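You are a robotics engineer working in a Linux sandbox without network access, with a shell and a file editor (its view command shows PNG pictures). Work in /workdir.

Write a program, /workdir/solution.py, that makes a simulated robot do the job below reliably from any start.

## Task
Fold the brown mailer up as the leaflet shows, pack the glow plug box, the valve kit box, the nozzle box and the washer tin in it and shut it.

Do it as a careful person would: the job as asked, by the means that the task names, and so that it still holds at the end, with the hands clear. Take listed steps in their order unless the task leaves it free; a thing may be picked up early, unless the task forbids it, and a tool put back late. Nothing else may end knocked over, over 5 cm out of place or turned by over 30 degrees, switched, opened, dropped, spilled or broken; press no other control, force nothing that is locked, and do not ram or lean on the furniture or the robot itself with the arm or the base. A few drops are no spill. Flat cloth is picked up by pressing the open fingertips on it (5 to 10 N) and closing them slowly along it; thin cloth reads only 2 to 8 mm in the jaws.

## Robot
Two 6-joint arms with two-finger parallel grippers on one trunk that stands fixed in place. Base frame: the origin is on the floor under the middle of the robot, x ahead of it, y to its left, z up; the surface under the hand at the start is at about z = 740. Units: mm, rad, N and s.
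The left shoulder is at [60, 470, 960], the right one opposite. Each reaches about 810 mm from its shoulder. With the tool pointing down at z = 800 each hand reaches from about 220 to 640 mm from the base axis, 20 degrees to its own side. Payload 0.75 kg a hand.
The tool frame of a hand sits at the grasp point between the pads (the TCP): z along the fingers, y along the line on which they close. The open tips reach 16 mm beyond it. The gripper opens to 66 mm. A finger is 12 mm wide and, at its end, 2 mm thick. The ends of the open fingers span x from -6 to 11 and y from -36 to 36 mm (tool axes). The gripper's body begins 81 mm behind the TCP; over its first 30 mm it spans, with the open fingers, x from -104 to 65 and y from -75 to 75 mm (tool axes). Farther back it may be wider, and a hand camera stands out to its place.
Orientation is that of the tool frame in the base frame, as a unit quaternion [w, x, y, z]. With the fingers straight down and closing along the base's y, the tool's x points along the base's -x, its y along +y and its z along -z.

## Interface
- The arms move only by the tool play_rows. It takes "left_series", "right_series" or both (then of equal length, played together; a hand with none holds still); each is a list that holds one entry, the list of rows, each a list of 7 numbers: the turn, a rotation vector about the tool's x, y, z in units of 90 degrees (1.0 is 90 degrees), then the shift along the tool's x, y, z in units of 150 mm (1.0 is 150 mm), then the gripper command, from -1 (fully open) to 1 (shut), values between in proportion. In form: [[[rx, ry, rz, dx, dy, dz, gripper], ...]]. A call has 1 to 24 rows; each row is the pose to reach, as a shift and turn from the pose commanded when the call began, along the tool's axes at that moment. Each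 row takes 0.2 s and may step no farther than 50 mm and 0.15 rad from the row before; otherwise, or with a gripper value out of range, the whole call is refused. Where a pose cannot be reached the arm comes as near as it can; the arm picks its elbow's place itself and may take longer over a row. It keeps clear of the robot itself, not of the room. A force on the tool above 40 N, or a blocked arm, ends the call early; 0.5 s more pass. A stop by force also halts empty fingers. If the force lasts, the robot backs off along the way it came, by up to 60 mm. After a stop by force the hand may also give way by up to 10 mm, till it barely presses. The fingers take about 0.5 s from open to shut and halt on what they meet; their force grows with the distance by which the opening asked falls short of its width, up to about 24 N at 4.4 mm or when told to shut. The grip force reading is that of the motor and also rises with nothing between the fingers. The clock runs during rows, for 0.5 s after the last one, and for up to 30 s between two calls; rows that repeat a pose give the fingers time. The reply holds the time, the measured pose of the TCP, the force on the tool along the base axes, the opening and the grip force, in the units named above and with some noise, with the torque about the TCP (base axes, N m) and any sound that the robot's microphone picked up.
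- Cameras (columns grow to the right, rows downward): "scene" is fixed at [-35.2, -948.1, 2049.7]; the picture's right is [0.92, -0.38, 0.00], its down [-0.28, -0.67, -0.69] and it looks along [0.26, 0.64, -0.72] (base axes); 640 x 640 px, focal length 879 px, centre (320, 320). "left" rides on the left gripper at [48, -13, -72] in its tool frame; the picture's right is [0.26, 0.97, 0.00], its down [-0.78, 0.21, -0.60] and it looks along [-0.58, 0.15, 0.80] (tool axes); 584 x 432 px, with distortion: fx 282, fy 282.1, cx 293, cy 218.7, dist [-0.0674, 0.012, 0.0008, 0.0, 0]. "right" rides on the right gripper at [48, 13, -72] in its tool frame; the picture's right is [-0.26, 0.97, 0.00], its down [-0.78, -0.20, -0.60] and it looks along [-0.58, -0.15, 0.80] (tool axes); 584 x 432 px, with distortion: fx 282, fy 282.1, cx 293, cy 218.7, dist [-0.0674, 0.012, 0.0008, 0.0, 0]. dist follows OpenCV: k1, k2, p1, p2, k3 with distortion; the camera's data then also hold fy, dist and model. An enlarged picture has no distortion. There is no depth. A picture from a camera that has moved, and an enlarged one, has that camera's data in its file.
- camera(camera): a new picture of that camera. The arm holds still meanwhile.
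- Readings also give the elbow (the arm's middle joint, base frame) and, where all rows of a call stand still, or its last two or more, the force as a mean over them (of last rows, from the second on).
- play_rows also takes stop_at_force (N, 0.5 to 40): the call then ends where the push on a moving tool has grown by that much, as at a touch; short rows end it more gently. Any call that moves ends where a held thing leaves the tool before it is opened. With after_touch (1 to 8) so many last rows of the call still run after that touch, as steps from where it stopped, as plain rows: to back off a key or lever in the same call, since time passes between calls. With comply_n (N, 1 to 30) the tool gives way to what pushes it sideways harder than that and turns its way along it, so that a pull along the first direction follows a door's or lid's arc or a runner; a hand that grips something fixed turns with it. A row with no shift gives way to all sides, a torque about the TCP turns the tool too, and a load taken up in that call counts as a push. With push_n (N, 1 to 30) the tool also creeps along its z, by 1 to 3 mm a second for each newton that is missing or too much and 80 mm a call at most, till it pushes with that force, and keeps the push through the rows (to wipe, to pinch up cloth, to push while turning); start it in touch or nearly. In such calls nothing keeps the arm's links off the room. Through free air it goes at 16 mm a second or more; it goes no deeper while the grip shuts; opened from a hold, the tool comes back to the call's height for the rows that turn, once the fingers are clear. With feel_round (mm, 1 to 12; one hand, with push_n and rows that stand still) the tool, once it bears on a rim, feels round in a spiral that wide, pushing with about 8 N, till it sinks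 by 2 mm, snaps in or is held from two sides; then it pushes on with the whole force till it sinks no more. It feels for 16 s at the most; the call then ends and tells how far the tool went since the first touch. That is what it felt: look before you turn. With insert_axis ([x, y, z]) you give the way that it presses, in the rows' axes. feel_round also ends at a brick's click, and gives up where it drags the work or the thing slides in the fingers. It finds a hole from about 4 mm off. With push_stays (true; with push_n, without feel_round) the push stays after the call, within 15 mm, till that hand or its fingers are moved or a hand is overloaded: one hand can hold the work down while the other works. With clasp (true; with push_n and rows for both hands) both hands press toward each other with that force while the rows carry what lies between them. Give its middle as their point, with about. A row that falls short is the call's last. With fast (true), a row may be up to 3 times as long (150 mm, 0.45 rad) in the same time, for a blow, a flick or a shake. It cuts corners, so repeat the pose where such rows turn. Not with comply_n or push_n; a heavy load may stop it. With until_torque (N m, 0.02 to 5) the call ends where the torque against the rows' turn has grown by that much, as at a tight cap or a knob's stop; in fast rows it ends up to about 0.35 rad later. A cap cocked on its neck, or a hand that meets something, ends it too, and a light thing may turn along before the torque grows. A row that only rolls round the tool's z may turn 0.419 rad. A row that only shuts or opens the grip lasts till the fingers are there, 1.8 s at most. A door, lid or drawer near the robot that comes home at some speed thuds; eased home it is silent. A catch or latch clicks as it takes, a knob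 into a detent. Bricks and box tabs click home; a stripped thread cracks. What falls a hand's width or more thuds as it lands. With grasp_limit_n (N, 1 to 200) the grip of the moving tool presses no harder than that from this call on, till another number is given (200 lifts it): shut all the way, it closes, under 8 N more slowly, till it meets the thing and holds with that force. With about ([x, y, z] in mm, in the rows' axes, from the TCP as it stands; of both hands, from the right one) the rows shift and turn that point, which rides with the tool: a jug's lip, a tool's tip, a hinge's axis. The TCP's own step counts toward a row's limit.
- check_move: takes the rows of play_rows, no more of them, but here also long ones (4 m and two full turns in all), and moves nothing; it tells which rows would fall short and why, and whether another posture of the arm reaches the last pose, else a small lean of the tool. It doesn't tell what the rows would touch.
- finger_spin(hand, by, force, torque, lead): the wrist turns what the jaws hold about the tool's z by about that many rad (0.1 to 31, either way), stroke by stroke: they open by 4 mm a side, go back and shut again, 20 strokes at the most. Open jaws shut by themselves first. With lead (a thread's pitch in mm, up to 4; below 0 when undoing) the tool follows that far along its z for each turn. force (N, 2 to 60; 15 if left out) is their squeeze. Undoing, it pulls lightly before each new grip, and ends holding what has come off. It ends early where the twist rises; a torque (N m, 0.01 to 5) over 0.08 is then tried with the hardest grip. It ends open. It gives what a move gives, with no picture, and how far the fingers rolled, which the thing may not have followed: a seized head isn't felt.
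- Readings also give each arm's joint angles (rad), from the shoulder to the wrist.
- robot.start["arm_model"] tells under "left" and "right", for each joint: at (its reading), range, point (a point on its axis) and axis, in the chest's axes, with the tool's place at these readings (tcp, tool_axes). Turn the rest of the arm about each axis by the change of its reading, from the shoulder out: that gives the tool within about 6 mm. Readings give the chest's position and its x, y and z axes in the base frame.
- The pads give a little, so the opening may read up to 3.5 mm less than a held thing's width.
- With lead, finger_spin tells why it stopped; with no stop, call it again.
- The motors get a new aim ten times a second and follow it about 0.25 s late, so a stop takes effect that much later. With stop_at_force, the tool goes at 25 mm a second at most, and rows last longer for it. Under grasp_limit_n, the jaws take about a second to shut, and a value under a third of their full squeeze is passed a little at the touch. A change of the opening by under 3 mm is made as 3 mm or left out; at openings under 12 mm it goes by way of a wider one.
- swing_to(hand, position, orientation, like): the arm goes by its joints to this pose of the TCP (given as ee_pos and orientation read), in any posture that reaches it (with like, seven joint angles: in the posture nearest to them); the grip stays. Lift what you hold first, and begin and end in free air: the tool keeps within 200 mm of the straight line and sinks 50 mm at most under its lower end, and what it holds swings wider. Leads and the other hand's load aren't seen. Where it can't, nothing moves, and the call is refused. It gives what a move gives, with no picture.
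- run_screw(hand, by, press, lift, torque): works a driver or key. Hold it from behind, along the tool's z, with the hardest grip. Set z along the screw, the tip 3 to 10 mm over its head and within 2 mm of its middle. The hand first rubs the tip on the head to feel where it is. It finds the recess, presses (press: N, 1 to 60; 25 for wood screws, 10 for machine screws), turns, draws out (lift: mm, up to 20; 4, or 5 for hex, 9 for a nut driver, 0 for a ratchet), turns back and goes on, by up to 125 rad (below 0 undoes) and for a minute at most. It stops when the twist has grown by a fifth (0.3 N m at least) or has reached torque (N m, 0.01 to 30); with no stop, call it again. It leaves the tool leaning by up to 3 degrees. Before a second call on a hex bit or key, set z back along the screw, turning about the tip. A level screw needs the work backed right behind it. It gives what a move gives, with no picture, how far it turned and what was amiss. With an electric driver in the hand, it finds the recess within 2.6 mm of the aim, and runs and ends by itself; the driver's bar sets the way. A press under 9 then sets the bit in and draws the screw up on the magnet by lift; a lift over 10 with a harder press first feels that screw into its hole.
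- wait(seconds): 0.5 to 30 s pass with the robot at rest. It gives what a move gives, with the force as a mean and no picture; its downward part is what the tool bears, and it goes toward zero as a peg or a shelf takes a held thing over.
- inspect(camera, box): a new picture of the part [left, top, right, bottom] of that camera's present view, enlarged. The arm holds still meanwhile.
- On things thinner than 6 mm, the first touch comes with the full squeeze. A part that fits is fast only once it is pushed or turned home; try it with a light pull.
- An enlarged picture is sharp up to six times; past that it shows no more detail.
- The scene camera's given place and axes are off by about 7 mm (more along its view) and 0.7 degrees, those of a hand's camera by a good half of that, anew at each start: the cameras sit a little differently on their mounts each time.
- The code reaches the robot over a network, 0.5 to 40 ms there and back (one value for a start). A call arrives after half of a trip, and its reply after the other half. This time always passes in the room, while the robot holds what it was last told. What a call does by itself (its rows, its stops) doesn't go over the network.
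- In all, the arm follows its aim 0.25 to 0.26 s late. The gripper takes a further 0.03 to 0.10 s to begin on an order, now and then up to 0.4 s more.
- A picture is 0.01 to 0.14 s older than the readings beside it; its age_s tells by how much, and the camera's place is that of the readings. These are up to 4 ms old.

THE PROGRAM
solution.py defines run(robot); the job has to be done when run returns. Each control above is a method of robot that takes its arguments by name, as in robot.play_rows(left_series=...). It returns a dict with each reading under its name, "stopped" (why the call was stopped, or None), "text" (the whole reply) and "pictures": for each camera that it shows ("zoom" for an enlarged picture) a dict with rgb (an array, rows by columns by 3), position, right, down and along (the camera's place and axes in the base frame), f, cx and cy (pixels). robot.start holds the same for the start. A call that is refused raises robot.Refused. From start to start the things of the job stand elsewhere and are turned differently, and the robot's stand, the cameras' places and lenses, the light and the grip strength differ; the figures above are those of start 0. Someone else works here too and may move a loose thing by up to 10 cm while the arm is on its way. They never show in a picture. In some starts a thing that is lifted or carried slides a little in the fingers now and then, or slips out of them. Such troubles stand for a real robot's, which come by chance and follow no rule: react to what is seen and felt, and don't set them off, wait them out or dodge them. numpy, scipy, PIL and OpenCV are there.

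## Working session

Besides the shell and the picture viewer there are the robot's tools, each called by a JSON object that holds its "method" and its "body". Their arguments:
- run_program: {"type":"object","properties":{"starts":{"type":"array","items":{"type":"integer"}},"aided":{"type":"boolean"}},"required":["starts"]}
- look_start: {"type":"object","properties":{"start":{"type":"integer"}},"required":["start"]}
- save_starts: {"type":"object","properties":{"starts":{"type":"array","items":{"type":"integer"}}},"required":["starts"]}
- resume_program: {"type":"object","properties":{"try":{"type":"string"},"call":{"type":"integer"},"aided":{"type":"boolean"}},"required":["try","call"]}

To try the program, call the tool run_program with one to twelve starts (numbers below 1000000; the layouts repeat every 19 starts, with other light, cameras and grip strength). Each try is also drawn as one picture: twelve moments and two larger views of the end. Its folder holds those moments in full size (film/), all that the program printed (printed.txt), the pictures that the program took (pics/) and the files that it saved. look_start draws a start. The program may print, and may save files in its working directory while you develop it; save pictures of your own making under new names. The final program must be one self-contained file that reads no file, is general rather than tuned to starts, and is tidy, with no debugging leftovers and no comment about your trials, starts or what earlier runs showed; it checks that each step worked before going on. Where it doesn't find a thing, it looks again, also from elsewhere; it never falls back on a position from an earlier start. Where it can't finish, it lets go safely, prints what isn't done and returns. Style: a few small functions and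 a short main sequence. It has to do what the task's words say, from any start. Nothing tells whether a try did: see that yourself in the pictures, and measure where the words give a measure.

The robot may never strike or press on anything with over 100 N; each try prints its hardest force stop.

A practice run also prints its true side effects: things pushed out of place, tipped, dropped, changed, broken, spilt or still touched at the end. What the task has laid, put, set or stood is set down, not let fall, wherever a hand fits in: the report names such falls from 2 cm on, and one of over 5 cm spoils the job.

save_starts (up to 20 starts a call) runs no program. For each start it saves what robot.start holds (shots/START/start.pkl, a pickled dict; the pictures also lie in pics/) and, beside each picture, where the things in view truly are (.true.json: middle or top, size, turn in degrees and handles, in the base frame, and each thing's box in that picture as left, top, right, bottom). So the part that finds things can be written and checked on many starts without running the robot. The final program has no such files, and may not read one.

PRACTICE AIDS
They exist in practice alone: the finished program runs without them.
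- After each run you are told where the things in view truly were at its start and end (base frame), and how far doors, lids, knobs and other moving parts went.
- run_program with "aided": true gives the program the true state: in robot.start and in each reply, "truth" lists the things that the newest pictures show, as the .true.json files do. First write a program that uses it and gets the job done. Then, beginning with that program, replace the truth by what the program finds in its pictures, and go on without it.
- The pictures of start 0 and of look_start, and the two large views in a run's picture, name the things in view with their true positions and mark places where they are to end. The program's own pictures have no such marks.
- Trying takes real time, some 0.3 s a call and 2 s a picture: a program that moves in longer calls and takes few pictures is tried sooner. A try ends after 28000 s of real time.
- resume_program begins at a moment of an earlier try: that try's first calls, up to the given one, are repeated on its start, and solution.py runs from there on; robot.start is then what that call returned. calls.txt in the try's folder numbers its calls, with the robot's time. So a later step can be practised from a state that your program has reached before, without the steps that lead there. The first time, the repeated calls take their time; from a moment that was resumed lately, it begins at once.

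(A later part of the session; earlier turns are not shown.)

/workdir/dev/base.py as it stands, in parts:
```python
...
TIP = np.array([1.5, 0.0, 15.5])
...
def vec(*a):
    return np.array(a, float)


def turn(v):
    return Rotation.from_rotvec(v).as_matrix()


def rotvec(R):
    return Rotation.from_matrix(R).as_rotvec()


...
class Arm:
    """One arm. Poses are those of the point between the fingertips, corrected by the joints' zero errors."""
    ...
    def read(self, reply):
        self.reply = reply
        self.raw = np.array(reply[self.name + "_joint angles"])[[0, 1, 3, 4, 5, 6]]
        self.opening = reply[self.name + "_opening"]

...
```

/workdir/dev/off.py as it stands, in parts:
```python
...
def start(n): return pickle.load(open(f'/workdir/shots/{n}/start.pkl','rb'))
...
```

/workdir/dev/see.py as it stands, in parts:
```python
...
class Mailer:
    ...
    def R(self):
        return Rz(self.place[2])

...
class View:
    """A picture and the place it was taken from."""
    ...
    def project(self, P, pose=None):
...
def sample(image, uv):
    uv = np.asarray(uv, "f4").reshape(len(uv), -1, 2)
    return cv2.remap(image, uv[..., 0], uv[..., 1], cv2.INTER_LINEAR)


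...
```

```bash
cd /workdir; cat dev/fake.py dev/off.py dev/mont.py dev/e12.py dev/t4.py dev/m2.py; ls start0 start0/pics shots/0 shots/0/pics; cat runs/018_start0/log.txt
```

```text
# dry run of solution.py against a kinematic stand-in that draws what the program believes
import sys,pickle,json,numpy as np,os,cv2,traceback
os.makedirs('/tmp/fk',exist_ok=True); os.chdir('/tmp/fk'); open('log.txt','w').close()
ns={}; exec(compile(open('/workdir/solution.py').read(),'/workdir/solution.py','exec'),ns)
from scipy.spatial.transform import Rotation as Rot
class Fake:
    class Refused(Exception): pass
    def __init__(s,n):
        s.start=pickle.load(open(f'/workdir/shots/{n}/start.pkl','rb')); s.things=json.load(open(f'/workdir/shots/{n}/pics/000_scene.true.json'))['things']
        t=[t for t in s.things if t['name']=='brown mailer'][0]; s.place=(*t['centre'][:2],t['yaw']+90)
        s.r={k:v for k,v in s.start.items() if k!='pictures'}; s.A={h:ns['Arm'](h,s.start) for h in ('left','right')}; s.t=0; s.calls=0; s.pics=0; s.trail=[]
        st=ns['unplain'](ns.get('STATE'))
        if st:
            for h,d in zip(('left','right'),st['arms']): s.A[h].raw=d['aim']-d['zero']; s.set(h,*d['cmd']); s.r[h+'_opening']=d['gap']
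            s.start.update(s.r)
    def set(s,h,p,R,q=None):
        a=s.A[h]; a.cmd=(p,R); q,m=a.solve(p+R@ns['TIP'],R,a.raw if q is None else q); a.raw=q
        job=ns['JOBS'][0]
        if job is not None:
            b=getattr(job,h)
            if not hasattr(b,'fix'): pass
        s.r[h+'_joint angles']=np.insert(q,2,0).tolist(); s.r[h+'_ee_pos']=p.tolist(); s.r[h+'_orientation']=np.roll(Rot.from_matrix(R).as_quat(),1).tolist()
    def rep(s):
        job=ns['JOBS'][0]; s.calls+=1; s.r['clock']=round(s.t,1); s.r['text']='clock'; s.r['stopped']=None
        for a in job.arms: s.r[a.name+'_joint angles']=np.insert(a.aim-a.zero,2,0).tolist(); s.r[a.name+'_opening']=max(s.r[a.name+'_opening'],2.5)
        return dict(s.r)
    def play_rows(s,left_series=None,right_series=None,**k):
        for h,S in (('left',left_series),('right',right_series)):
            if S is None: continue
            p0,R0=s.A[h].cmd; pp,RR=p0,R0; n=len(S[0])
            for row in S[0]:
                p=p0+R0@np.array(row[3:6])*150; R=R0@Rot.from_rotvec(np.array(row[:3])*np.pi/2).as_matrix()
                assert np.linalg.norm(p-pp)<50 and Rot.from_matrix(RR.T@R).magnitude()<.15,('step',p-pp,Rot.from_matrix(RR.T@R).magnitude())
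                pp,RR=p,R; s.r[h+'_opening']=33*(1-row[6])
            s.set(h,p,R)
        s.t+=.5+.2*n; return s.rep()
    def swing_to(s,hand,position,orientation,like=None):
        s.set(hand,np.array(position),Rot.from_quat(np.roll(orientation,-1)).as_matrix(),np.delete(like,2)); s.t+=2; return s.rep()
    def wait(s,seconds): s.t+=seconds; return s.rep()
    def camera(s,camera):
        job=ns['JOBS'][0]; pic=dict(s.start['pictures'][camera]); s.pics+=1
        if camera!='scene':
            a=getattr(job,camera); p,R=a.eye(a.raw,np.zeros(6)); pic.update(position=p.tolist(),right=R[:,0],down=R[:,1],along=R[:,2])
            m=job.mailer if any(job.mailer.angles.values()) or ns.get('STATE') or np.linalg.norm(job.mailer.place[:2]-s.place[:2])>30 else ns['Mailer'](s.place)
            v=ns['View'](pic,a.eye(a.q) if ns.get('STATE') or m is job.mailer else None); im=np.zeros_like(pic['rgb']); im[:]=(85,125,95); polys=[]
            for R,t,(_,_,_,o) in zip(*m.frames(),ns['PANELS'].values()):
                o=np.concatenate([np.linspace(a,b,8,endpoint=False) for a,b in zip(o,np.roll(o,-1,0))])
                z=1.5+1.5*np.sign(((v.p-t)@R)[2]-1.5); P=np.c_[o,np.full(len(o),z)]@R.T+t; polys.append((P[:,2].max()>746,-np.linalg.norm(P.mean(0)-v.p),v.project(P),.6+.4*abs(R[:,2]@[.3,.4,.87])))
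            for _,_,uv,k in sorted(polys,key=lambda p:p[:2]): cv2.fillPoly(im,[(uv.clip(-2000,2000)*16).astype('i4')],(205*k,165*k,120*k),cv2.LINE_AA,4)
            pic['rgb']=im
        return dict(clock=s.t,text='',stopped=None,pictures={camera:pic})
    def inspect(s,camera,box): return dict(clock=s.t,text='',stopped=None,pictures={'zoom':s.start['pictures'][camera]})
for n in sys.argv[1:]:
    ns['JOBS'][0]=None; f=Fake(int(n))
    try: ns['run'](f); print('ok',n,f.calls,'calls',f.pics,'pics',round(f.t),'s')
    except Exception as e: print(n,'FAILED',''.join(traceback.format_exception(e)[-(4 if len(sys.argv)<3 else 1):]).strip())
import pickle,json,time,sys,glob,os
for _f in ('base.py','see.py','job.py','fold.py','pack.py'):
    if os.path.exists('/workdir/dev/'+_f): exec(compile(open('/workdir/dev/'+_f).read(),_f,'exec'))
np.set_printoptions(precision=2,suppress=True,linewidth=200); log=print
if os.path.exists('/workdir/pics/m.png'): os.remove('/workdir/pics/m.png')
def load(f):
    c=json.load(open(f[:-4]+'.json')); c['rgb']=cv2.imread(f)[...,::-1]; return c
def start(n): return pickle.load(open(f'/workdir/shots/{n}/start.pkl','rb'))
def things(n,c='scene'): return {t['name']:t for t in json.load(open(f'/workdir/shots/{n}/pics/000_{c}.true.json'))['things']}
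def draw(view,m):
    im=np.ascontiguousarray(view.picture['rgb'][...,::-1]); im=(255*(im/255.)**.8).astype('u1'); im[view.free<1]//=2
    idx,ok=view.matched; uv=view.project(m.rim(view.p)[0][idx])
    for (u,v),o in zip(uv,ok): cv2.circle(im,(int(u*16),int(v*16)),14,(255,255,0) if o else (0,0,255),-1,cv2.LINE_AA,4)
    return im
def sheet(ims,cols,scale=1):
    ims=[cv2.resize(i,None,fx=scale,fy=scale,interpolation=cv2.INTER_AREA) for i in ims]
    while len(ims)%cols: ims.append(ims[0]*0)
    cv2.imwrite('/workdir/pics/m.png',np.vstack([np.hstack(ims[i:i+cols]) for i in range(0,len(ims),cols)]))
import sys,glob,cv2,numpy as np,os
# usage: mont.py run_dir|last pattern cols cell [from to]
d=sys.argv[1]
if d=='last': d=sorted(glob.glob('/workdir/runs/*'))[-1]
elif not os.path.isdir(d): d=glob.glob('/workdir/runs/'+d+'*')[0]
fs=sorted(glob.glob(d+'/pics/'+sys.argv[2]+'.png')); fs=[f for f in fs if '/000_' not in f]
cols=int(sys.argv[3]); cell=int(sys.argv[4])
if len(sys.argv)>5:
    if ',' in sys.argv[5]: fs=[fs[int(i)] for i in sys.argv[5].split(',') if i]
    else: fs=fs[int(sys.argv[5]):(int(sys.argv[6]) if len(sys.argv)>6 else None)]
ims=[]
for f in fs:
    im=cv2.imread(f); s=cell/max(im.shape[:2]); im=cv2.resize(im,None,fx=s,fy=s,interpolation=cv2.INTER_AREA)
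    g=float(os.environ.get('GAMMA',0.75)); im=(255*(im/255.)**g).astype('u1')
    o=np.zeros((cell,cell,3),'u1'); o[:im.shape[0],:im.shape[1]]=im[:cell,:cell]; cv2.putText(o,os.path.basename(f)[:-4],(3,14),0,.45,(0,255,255)); ims.append(o)
while len(ims)%cols: ims.append(ims[0]*0)
cv2.imwrite('/workdir/pics/m.png',np.vstack([np.hstack(ims[i:i+cols]) for i in range(0,len(ims),cols)])); print(len(fs),d)
def run(robot):
    rig = Rig(robot); d = Dbg(rig); L, Rt = rig.arms
    L.zero = vec(-10.42, -12.45, 16.8, 44.39, -31.78, 29.46)/1000; Rt.zero = vec(-8.47, 1.78, -2.83, 23.02, -1.35, -53.94)/1000
    L.resync(); Rt.resync()
    d.cam('left')
    M, RM = vec(375, 12, 740), Rz(0.5); d.M, d.RM = M, RM; W = lambda *a: M+RM@vec(*a)
    R = RM@Rx(-45)@DOWN; T = R@vec(0, 33, 0)
    rig.swing(L, W(175, 90, 75)-T, R, L.q); d.cam('left', 'clear')
    def at(a, r=50, n=0):
        c, s = np.cos(np.radians(a)), np.sin(np.radians(a))
        return (W(175, 81+r*c, 2+r*s)-T, None, None, RM@vec(0, -n*c, -n*s))
    arc = lambda a, b: [at(x, 38) for x in np.linspace(a, b, 2+int(abs(b-a))//12)]
    rig.move(L, at(50, 72), at(20, 70), at(20, 38))
    for top, hold in ((100, 0), (100, 10)):
        rig.move(L, *arc(20, top), step=10, rest=1); d.show(L, str(top), 1)
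        if hold: rig.take(robot.wait(seconds=hold))
        d.cam('left', str(top))
        rig.move(L, *arc(top, 20), step=10, rest=1); d.cam('left', 'free')
    rig.move(Rt, (Rt.pose[0]+vec(0, 0, 60), None, None, vec(0, 0, 0)))
    rig.swing(Rt, vec(380, -300, 950), DOWN)
    rig.move(L, at(20, 70), (W(100, 140, 120),))
    # lever on the left inner wall / front wall
    def lever(H, u, r, dd, x, tops, name):
        u = RM@u; ax = np.cross(u, vec(0, 0, 1))
        R0 = np.array([np.cross(u*x, vec(0, 0, -1)), u*x, vec(0, 0, -1)]).T
        A = H-u*dd+vec(0, 0, 3)
        def pose(phi, g, N, up=0):
            Rr = turn(ax*np.radians(phi))@R0
            return (A+Rr[:, 1]*x*g/2+vec(0, 0, up), Rr, g, vec(0, 0, -N))
        rig.swing(L, *pose(-2.3, 66, 0, 70)[:2])
        rig.move(L, pose(-2.3, 66, 0, 10), rest=1); d.show(L, name, -x)
        rig.move(L, pose(-2.3, 66, 0), pose(-2.3, 66, 6), pose(-2.3, 66, 12), step=4, rest=1); d.show(L, 'down', -x); d.cam('left')
        rig.move(L, pose(-2.6, r+dd-2, 12), rest=3); d.show(L, 'shut', -x); d.cam('left')
        for th in tops:
            c, s = np.cos(np.radians(th)), np.sin(np.radians(th))
            rig.move(L, pose(np.degrees(np.arctan2(r*s-2.5, dd+r*c)), np.hypot(r*s, dd+r*c)-2, 12), step=5, rest=1); d.show(L, str(th), -x); d.cam('left')
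        d.zoom(H, 300)
        rig.move(L, pose(33, 66, 12), pose(20, 66, 0, 20), pose(0, 66, 0, 70)); d.cam('left', 'free')
    lever(W(-75, 90, 0), vec(0, 1, 0), 51.5, 9, 1, (10, 20, 30, 40), 'ear')
exec(open('t2.py').read().split("if __name__")[0]); np.set_printoptions(precision=2)
S=pickle.load(open('../runs/019_start0/S.pkl','rb')); L=Arm('left',pickle.load(open('../shots/0/start.pkl','rb')))
print([ (round(s['k'],2),int(s['n'])) for s in S][:12]); S=[s for s in S if s['k']>.75 and s['n']>110]; print(len(S))
d=np.array([s['cam']-L.eye(s['raw'])[0] for s in S]); print('fk-read',d.mean(0),d.std(0), np.degrees([rotvec(s['camR']@L.eye(s['raw'])[1].T) for s in S]).std(0))
for s in S:
    p,R,A,P=L.chain(s['raw']); w=lambda at,kg:-9.81e-3*kg*cross(A,at-P)[:,2]
    s['tau']=w((P[1]+P[2])/2,.8)*vec(0,1,0,0,0,0)+w((P[2]+P[4])/2,.75)*vec(0,1,1,0,0,0)+w(p-R@vec(13,0,130),.9)
names=dict(zero=[50]*6,slip=[3]*3+[6]*3,place=[50,50,10,1e-3,1e-3,1e-3],flex=[10]*6,lash=[20]*6,dir=[10]*6,gain=[20]*6,sin=[20]*6,cos=[20]*6,base=[3,3,3,5,5,5])
def tryfit(use,verbose=True):
    sp=np.concatenate([names[k] for k in use]); 
    def un(x):
        o={k:np.zeros(6) for k in names}; o.update({k:(x*sp)[6*i:6*i+6] for i,k in enumerate(use)}); return o
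    def res(x,raw=False):
        o=un(x); m=Mailer(vec(368,226,4)+o['place'][:3]); out=[]
        for s in S:
            q=s['raw']+(o['zero']+o['flex']*s['tau']+o['lash']*np.tanh(s['tau']/.03)+o['dir']*s['lean']+o['gain']*(s['raw']-L.q0)+o['sin']*np.sin(s['raw'])+o['cos']*np.cos(s['raw']))/1000
            p1,R1=L.eye(q,o['slip']*vec(1,1,1,1e-3,1e-3,1e-3)); E=turn(o['base'][3:]/1000); p1=E@(p1-L.points[1])+L.points[1]+o['base'][:3]; R1=E@R1
            out.append(np.r_[(p1+R1@s['p']-m.at(50,0)),np.degrees(rotvec(R1@s['R']@m.R.T))])
        out=np.array(out); return out if raw else np.r_[(out/vec(.8,.8,.8,.2,.2,.2)).ravel(),x]
    x=least_squares(res,np.zeros(len(sp)),loss='soft_l1',f_scale=2).x; r=res(x,True); print(use[3:],'rms',np.sqrt((r**2).mean(0)))
    if verbose:
        for k in use: print('    ',k,un(x)[k])
    return r
B=['zero','slip','place']
if __name__=='__main__':
  r=tryfit(B)
  for i,s in enumerate(S):
    if s['rep']: print('rep',r[i]-r[i-1])
  for e in (['flex'],['lash'],['dir'],['gain'],['sin','cos'],['base']): tryfit(B+e,False)
  tryfit(B+['flex','lash','dir','gain','base'])
def run(robot):
    import pickle
    job = begin(robot); arm = job.left; rng = np.random.default_rng(1); S = []
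    while len(S) < 44:
        lean, toward, spin = rng.uniform(0, 55), rng.uniform(0, 360), rng.uniform(0, 360)
        R = job.mailer.R @ hand(lean, toward, spin)
        if (R @ arm.mount[1])[2, 2] > -0.62: continue
        p = job.station(arm, job.mailer.at(rng.uniform(10, 80), rng.uniform(-50, 50)), R, rng.uniform(230, 330))
        if p[2] < TABLE + 110 or (p - 200 * R[:, 2])[0] < 270 or not job.reaches(arm, p, R): continue
        try: job.swing(arm, p, R)
        except robot.Refused: continue
        for rep in range(2 if len(S) % 5 == 0 else 1):
            if rep:
                q = arm.aim; s = -arm.lean
                job.play({arm: [(q - s * .04, 66, np.zeros(3))] * 2 + [(q - s * .02, 66, np.zeros(3)), (q, 66, np.zeros(3))]})
            view, seen = job.picture(arm), Mailer(job.mailer.place)
            seen.place = vec(*search(view, seen, seen.place, 60, seen.place[2] + np.arange(-6, 7, 1.5))[1])
            k = fit(view, seen, {}, (24, 16, 10, 6, 4, 3, 2, 2), camera=(15, 0.06), place=(0.01, 0.01, 0.01))
            S.append(dict(raw=arm.raw, p=view.R.T @ (seen.at(50, 0) - view.p), R=view.R.T @ seen.R, k=k, n=view.matched[1].sum(), lean=arm.lean, rep=rep, cam=View(view.picture).p, camR=View(view.picture).R))
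    pickle.dump(S, open('S.pkl', 'wb'))
shots/0:
pics
start.pkl

shots/0/pics:
000_left.json
000_left.png
000_left.true.json
000_right.json
000_right.png
000_right.true.json
000_scene.json
000_scene.png
000_scene.true.json

start0:
pics

start0/pics:
000_left.json
000_left.png
000_right.json
000_right.png
000_scene.json
000_scene.png
   #3  ([368.0, 226.0, 741.0], 4.0, 0)
[361.1 235.1   3.4]
   #5  ([368.0, 226.0, 741.0], 4.0, 0)
camera moved 0.8287042439811888
   #7  ([368.0, 226.0, 741.0], 4.0, 0)
camera moved 0.9541329106131387
cal 0 0 180 165 190 [351.9 226.7   6.4] 0.1 [-0.5 -1.9  9.1 34.  43.4 -4.8] [-0.   0.  -0.4] [-0.1  0.7  0.1]
   #9  ([368.0, 226.0, 741.0], 4.0, 0)
camera moved 1.2243043851166975
cal 35 90 270 168 203 [355.8 226.1   3.4] 1.2 [ -3.6   6.6  -0.7  16.5  55.1 -57. ] [ 0.6 -1.5  0. ] [10.6 -0.4  1. ]
   #11  ([368.0, 226.0, 741.0], 4.0, 0)
camera moved 0.801898474392217
cal 0 0 90 168 185 [355.1 223.    3.1] 3.1 [  1.3   2.5   2.6  16.8  49.8 -55.2] [ 2.1 -2.8  2.5] [ 6.  -2.2  1.1]
   #13  ([368.0, 226.0, 741.0], 4.0, 0)
camera moved 0.8973566940957438
cal 0 0 270 166 191 [357.  220.9   3.4] 3.8 [  5.6   6.5  -7.6  12.1  54.3 -43.4] [ 1.8 -2.8  3.7] [10.4 -2.7  1. ]
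   #15  ([368.0, 226.0, 741.0], 4.0, 0)
camera moved 0.8185970861684732
cal 35 270 90 163 194 [357.4 221.6   3.4] 4.4 [  1.8   3.3  -5.9  14.5  54.9 -47.7] [ 2.6 -2.8  4.8] [10.  -6.1  1. ]
   #17  ([368.0, 226.0, 741.0], 4.0, 0)
camera moved 0.7364552228664045
cal 25 0 90 172 187 [359.5 221.1   3.6] 4.2 [  2.1  11.  -15.4  10.6  57.4 -42.2] [ 2.3 -2.7  4. ] [11.7 -3.1  0.9]
   #19  ([368.0, 226.0, 741.0], 4.0, 0)
camera moved 1.1197210124203838
cal 20 90 180 181 198 [359.8 221.1   4. ] 4.3 [  0.9  12.1 -17.5  10.9  59.3 -36.8] [ 1.7 -2.7  3.9] [13.7 -1.6  0.9]
== mark cal 19 None
```

View /workdir/start0/pics/000_scene.png

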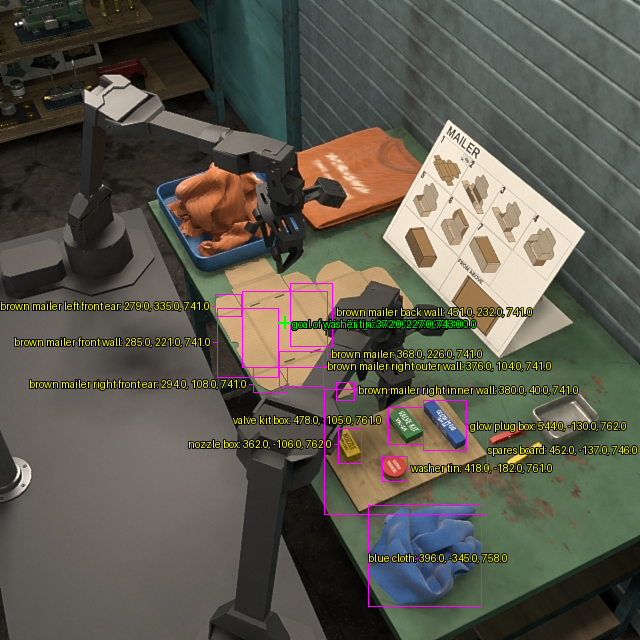

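```bash
cd /workdir/dev; cat t5.py; python3 - <<'E'
exec(open('off.py').read())
import glob
S=start(0); L=Arm('left',S)
m=S['arm_model']['left']; print({k:np.round(v,3).tolist() for k,v in m.items()})
for n in range(0,6):
    S=start(n)
    for h in ('left','right'):
        a=Arm(h,S); v=View(S['pictures'][h]); R=Rotation.from_quat(np.roll(S[h+'_orientation'],-1)).as_matrix(); p=vec(*S[h+'_ee_pos'])
        print(n,h,'arm_model',a.R0.T@(v.p-(a.p0-a.R0@TIP)),'reading',R.T@(v.p-p),np.degrees(rotvec(R.T@a.R0)),(a.raw-a.q0)*1000, np.degrees(rotvec(R.T@v.R)))
E
```

```text
from off import *
fs=sorted(glob.glob('../runs/019_start0/pics/*_left.png'))[1:]
A=np.array([cv2.imread(f) for f in fs]); m=np.percentile(A,75,axis=0).astype('u1'); m=(255*(m/255.)**.6).astype('u1')
L=Arm('left',pickle.load(open('../shots/0/start.pkl','rb'))); print(L.mount)
a=cv2.resize(m[110:270,90:250],None,fx=4,fy=4,interpolation=cv2.INTER_CUBIC); b=cv2.resize(m[160:320,340:500],None,fx=4,fy=4,interpolation=cv2.INTER_CUBIC)
cv2.imwrite('../pics/m.png',np.hstack([a,b]))Traceback (most recent call last):
  File "<stdin>", line 4, in <module>
    return _wrapfunc(a, 'round', decimals=decimals, out=out)
    return _wrapit(obj, method, *args, **kwds)
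    result = getattr(arr, method)(*args, **kwds)
numpy._core._exceptions._UFuncOutputCastingError: Cannot cast ufunc 'multiply' output from dtype('float64') to dtype('bool') with casting rule 'same_kind'
```

```bash
cd /workdir/dev; python3 - <<'E'
exec(open('off.py').read())
for n in range(0,5):
    S=start(n)
    for h in ('left','right'):
        a=Arm(h,S); v=View(S['pictures'][h]); R=Rotation.from_quat(np.roll(S[h+'_orientation'],-1)).as_matrix(); p=vec(*S[h+'_ee_pos'])
        print(n,h,'arm_model',a.R0.T@(v.p-(a.p0-a.R0@TIP)),'reading',R.T@(v.p-p),np.degrees(rotvec(R.T@a.R0)),(a.raw-a.q0)*1000, np.degrees(rotvec(a.R0.T@v.R)))
print(start(0)['arm_model']['left'])
E
python3 t5.py
```

```text
0 left arm_model [ 47.53 -12.47 -72.74] reading [ 47.37 -12.68 -72.68] [ 0.03  0.04 -0.05] [ 0.58 -0.91 -0.52  0.78  0.27  0.6 ] [-31.2  -23.99  72.43]
0 right arm_model [ 49.18  12.88 -72.85] reading [ 49.19  12.62 -72.83] [ 0.03 -0.01 -0.  ] [ 0.73  0.39  0.71  0.7  -0.25  0.37] [-25.73 -33.35 100.8 ]
1 left arm_model [ 47.73 -12.43 -73.06] reading [ 47.67 -12.63 -72.9 ] [ 0.04  0.03 -0.05] [ 0.39 -0.98  0.23 -0.52 -0.45  0.23] [-31.17 -23.94  72.47]
1 right arm_model [ 49.11  12.96 -73.12] reading [ 48.99  12.77 -72.91] [0.04 0.   0.07] [ 0.32  1.19  0.37 -0.52  0.51  0.07] [-25.68 -33.29 100.8 ]
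2 left arm_model [ 47.62 -12.43 -72.77] reading [ 47.49 -12.47 -72.74] [ 0.02 -0.05  0.04] [ 0.04 -0.75  0.73  0.43 -0.1   0.7 ] [-31.17 -23.99  72.39]
2 right arm_model [ 49.12  12.59 -73.02] reading [ 49.17  12.42 -72.98] [ 0.02 -0.04  0.01] [-0.67  0.84 -0.2  -0.7  -0.06  0.06] [-25.72 -33.38 100.74]
3 left arm_model [ 47.84 -12.46 -72.75] reading [ 47.91 -12.43 -72.7 ] [ 0.03 -0.06 -0.01] [0.58 0.32 0.2  0.   0.93 0.12] [-31.08 -23.98  72.46]
3 right arm_model [ 49.37  12.74 -72.87] reading [ 49.55  12.58 -72.95] [-0.08 -0.04 -0.07] [ 0.63  0.68  0.2   0.6  -0.12  0.66] [-25.6  -33.38 100.81]
4 left arm_model [ 47.79 -12.61 -72.81] reading [ 47.77 -12.46 -72.84] [0.03 0.02 0.01] [ 0.71 -0.6   0.29 -0.6  -0.1  -0.59] [-31.31 -23.91  72.39]
4 right arm_model [ 49.41  12.65 -72.92] reading [ 49.44  12.73 -72.88] [ 0.07 -0.03 -0.01] [ 0.64  1.05  0.97 -0.7  -0.27  0.28] [-25.85 -33.26 100.75]
{'at': [0.90042, 0.26791, 0.00017, 1.30952, 0.00122, 1.58773, 0.8964], 'range': [[-3.05433, 3.05433], [-1.81514, 1.22173], [0.0, 0.0], [0.03491, 3.10669], [-3.05433, 3.05433], [-1.8326, 2.19911], [-3.05433, 3.05433]], 'point': [[60.0, 470.0, -48.1], [60.0, 470.0, 0.0], [60.0, 470.0, 0.0], [145.0, 362.8, 273.5], [269.3, 206.1, 272.2], [331.4, 127.7, 271.6], [329.8, 129.6, 166.9]], 'axis': [[0.0, 0.0, -1.0], [0.7836, 0.6213, 0.0], [0.0, 0.0, 0.0], [0.7836, 0.6213, 0.0], [-0.6213, 0.7836, 0.0065], [0.7836, 0.6213, -0.0012], [0.0154, -0.0176, 0.9997]], 'slides': [False, False, False, False, False, False, False], 'tcp': [328.4, 131.2, 71.9], 'tool_axes': [[-0.9999, 0.0031, 0.0147], [0.0033, 0.9998, 0.0175], [-0.0146, 0.0176, -0.9997]]}
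(array([ 45.68, -12.34, -87.68]), array([[ 0.26, -0.78, -0.58],
       [ 0.97,  0.2 ,  0.15],
       [-0.  , -0.6 ,  0.8 ]]))
```

View /workdir/pics/m.png

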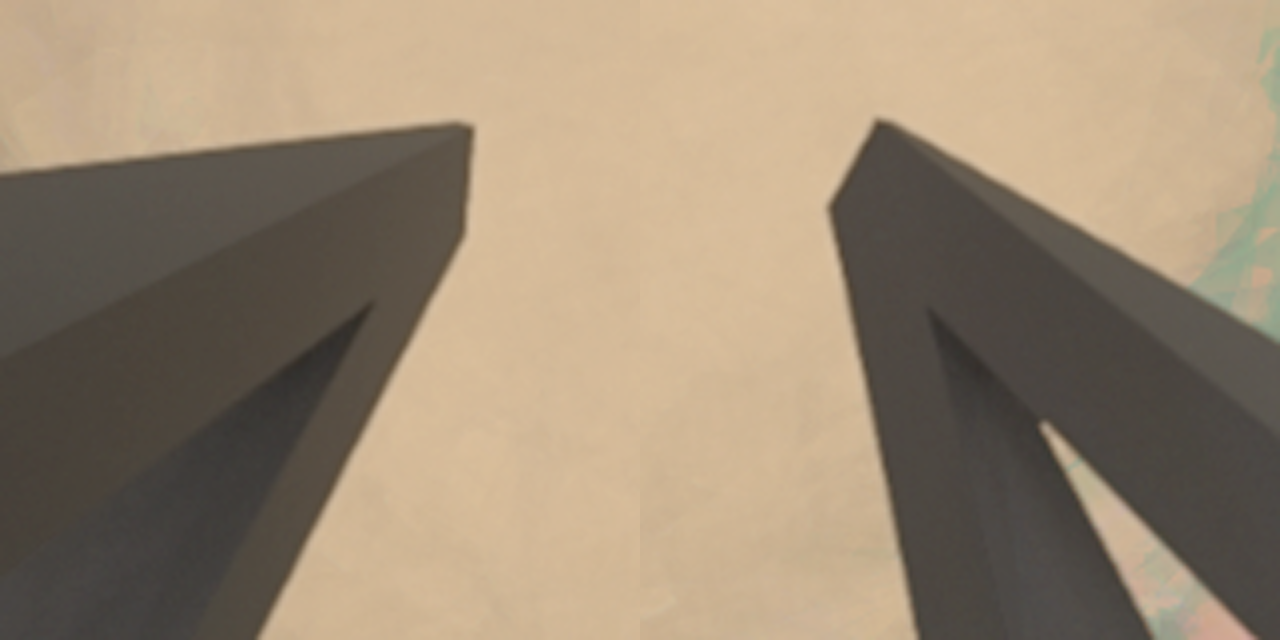

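```bash
cd /workdir/dev; cat > t6.py <<'E'
exec(open('off.py').read())
def lines(g,half=33):
    xa,xb,z,t,a1,a2,b,c=g; P=[];T=[]
    for s in (1,-1):
        for p,d,ts in ((vec(xb,s*half,z),vec(xa-xb,0,0),np.linspace(.15,.85,6)),(vec(xa,s*(half+t),z),vec(a1,s*b,-1),np.linspace(2,30,10)),(vec(xb,s*half,z),vec(-a2,s*c,-1),np.linspace(2,30,10))):
            P+=[p+d*k for k in ts]; T+=[d/np.linalg.norm(d)]*len(ts)
    return np.array(P),np.array(T)
def find(v,P,T,pose,reach):
    uv=v.project(P,pose); t=v.project(P+T,pose)-uv; n=t[:,::-1]*(1,-1)/np.linalg.norm(t,axis=1)[:,None]
    mid=np.repeat([uv[:26].mean(0),uv[26:].mean(0)],26,0); n*=np.sign((n*(uv-mid)).sum(1))[:,None]
    s=np.arange(-reach-1,reach+1.1,.25); g=sample(v.rgb.max(2),uv[:,None]+s[:,None]*n[:,None]); d=(g[:,8:]-g[:,:-8])/(g[:,:-8].mean()+40); k=d.argmax(1)
    return uv+s[4:-4][k,None]*n,n,d.max(1)>.15
D=[]
for n in range(19):
    S=start(n)
    for h in ('left','right'):
        a=Arm(h,S); v=View(S['pictures'][h]); D.append([v,(a.R0.T@(v.p-(a.p0-a.R0@TIP)),a.R0.T@v.R),np.zeros(6),S[h+'_opening']/2])
g=vec(7,-4,15.5,2,.3,.3,.34,.07); sp=np.repeat([2.3,.004],3)
pose=lambda d,x:(d[1][0]+x[:3]*sp[:3],turn(x[3:]*sp[3:])@d[1][1])
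for reach in (25,15,8,4,3,2):
    M=[find(d[0],*lines(g),pose(d,d[2]),reach) for d in D]
    def res(x):
        P=lines(x[:8])[0]; out=[x[8:]]
        for d,(uv,n,ok),y in zip(D,M,x[8:].reshape(-1,6)): out.append(((d[0].project(P,pose(d,y))-uv)*n).sum(1)*ok/max(reach/4,.5))
        return np.concatenate(out)
    r=least_squares(res,np.r_[g,np.concatenate([d[2] for d in D])],loss='cauchy',f_scale=1.5,max_nfev=12); g=r.x[:8]
    for d,y in zip(D,r.x[8:].reshape(-1,6)): d[2]=y
    e=r.fun[len(D)*6:].reshape(len(D),-1)*max(reach/4,.5); print(reach,g,np.median(abs(e)))
X=np.array([d[2]*sp for d in D])*[1,1,1,1e3,1e3,1e3]; print(X[:6],X[0::2].mean(0),X[1::2].mean(0),X.std(0),(abs(e)<.7).mean(1))
print(np.median(e[0::2],0),np.median(e[1::2],0))
E
time python3 t6.py
```

```text
25 [ 7.41 -2.16 15.2   6.93  0.25  0.37  0.27  0.11] 0.7049582678839315
15 [ 7.64 -1.74 15.68  4.64  0.23  0.35  0.35  0.1 ] 0.3656629146971683
8 [ 8.09 -1.56 15.61  3.25  0.22  0.36  0.39  0.1 ] 0.2103744937141583
4 [ 8.39 -1.46 15.55  2.34  0.21  0.35  0.41  0.1 ] 0.16569986069168613
3 [ 8.4  -1.46 15.52  2.3   0.21  0.35  0.4   0.09] 0.1595472969937105
2 [ 8.37 -1.46 15.52  2.43  0.21  0.35  0.4   0.09] 0.16411530707607686
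[[-0.48 -2.57  3.16 10.45  4.45 -2.03]
 [-4.89 -0.65  0.1   0.11 -9.82 -1.62]
 [-1.11 -0.79  5.04  3.98  1.64 -0.37]
 [-0.77 -2.49 -2.16  3.36 -0.03 -7.05]
 [ 5.86  0.23 -0.41 -0.21  5.79  0.63]
 [ 0.31  4.67 -5.84 -2.27  0.73 28.55]] [ 0.53 -0.29  0.78  0.84  0.53 -0.66] [-0.83  1.4  -2.14 -0.96 -1.25  5.46] [3.69 2.77 4.64 4.07 3.7  8.84] [1.   1.   0.98 0.98 1.   0.9  0.98 0.92 1.   0.62 1.   1.   1.   0.98 1.   1.   0.96 0.94 1.   1.   1.   0.98 0.94 1.   0.94 0.98 1.   0.96 1.   1.   1.   0.94 0.98 0.9  0.98 0.92 1.   0.87]
[-0.05  0.   -0.05 -0.06 -0.02  0.01  0.14  0.02  0.   -0.04 -0.02 -0.01  0.01  0.01  0.    0.01  0.21  0.    0.2   0.21  0.03  0.05 -0.04 -0.04 -0.06 -0.05 -0.   -0.01 -0.16  0.01  0.23  0.24 -0.
  0.   -0.   -0.    0.2   0.   -0.02 -0.01 -0.04 -0.14 -0.16 -0.    0.   -0.01  0.    0.02 -0.01 -0.   -0.01 -0.05] [-0.01  0.   -0.02 -0.01  0.   -0.    0.    0.   -0.01 -0.02  0.    0.    0.08  0.    0.03  0.08  0.   -0.01  0.    0.    0.01  0.    0.    0.    0.01  0.    0.17  0.02  0.03  0.   -0.01  0.01 -0.01
  0.03  0.03 -0.   -0.01 -0.05 -0.06 -0.02  0.    0.   -0.02 -0.24 -0.17  0.   -0.03 -0.07 -0.01 -0.    0.01  0.06]
real	0m44.523s
user	0m55.737s
sys	0m0.608s
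```

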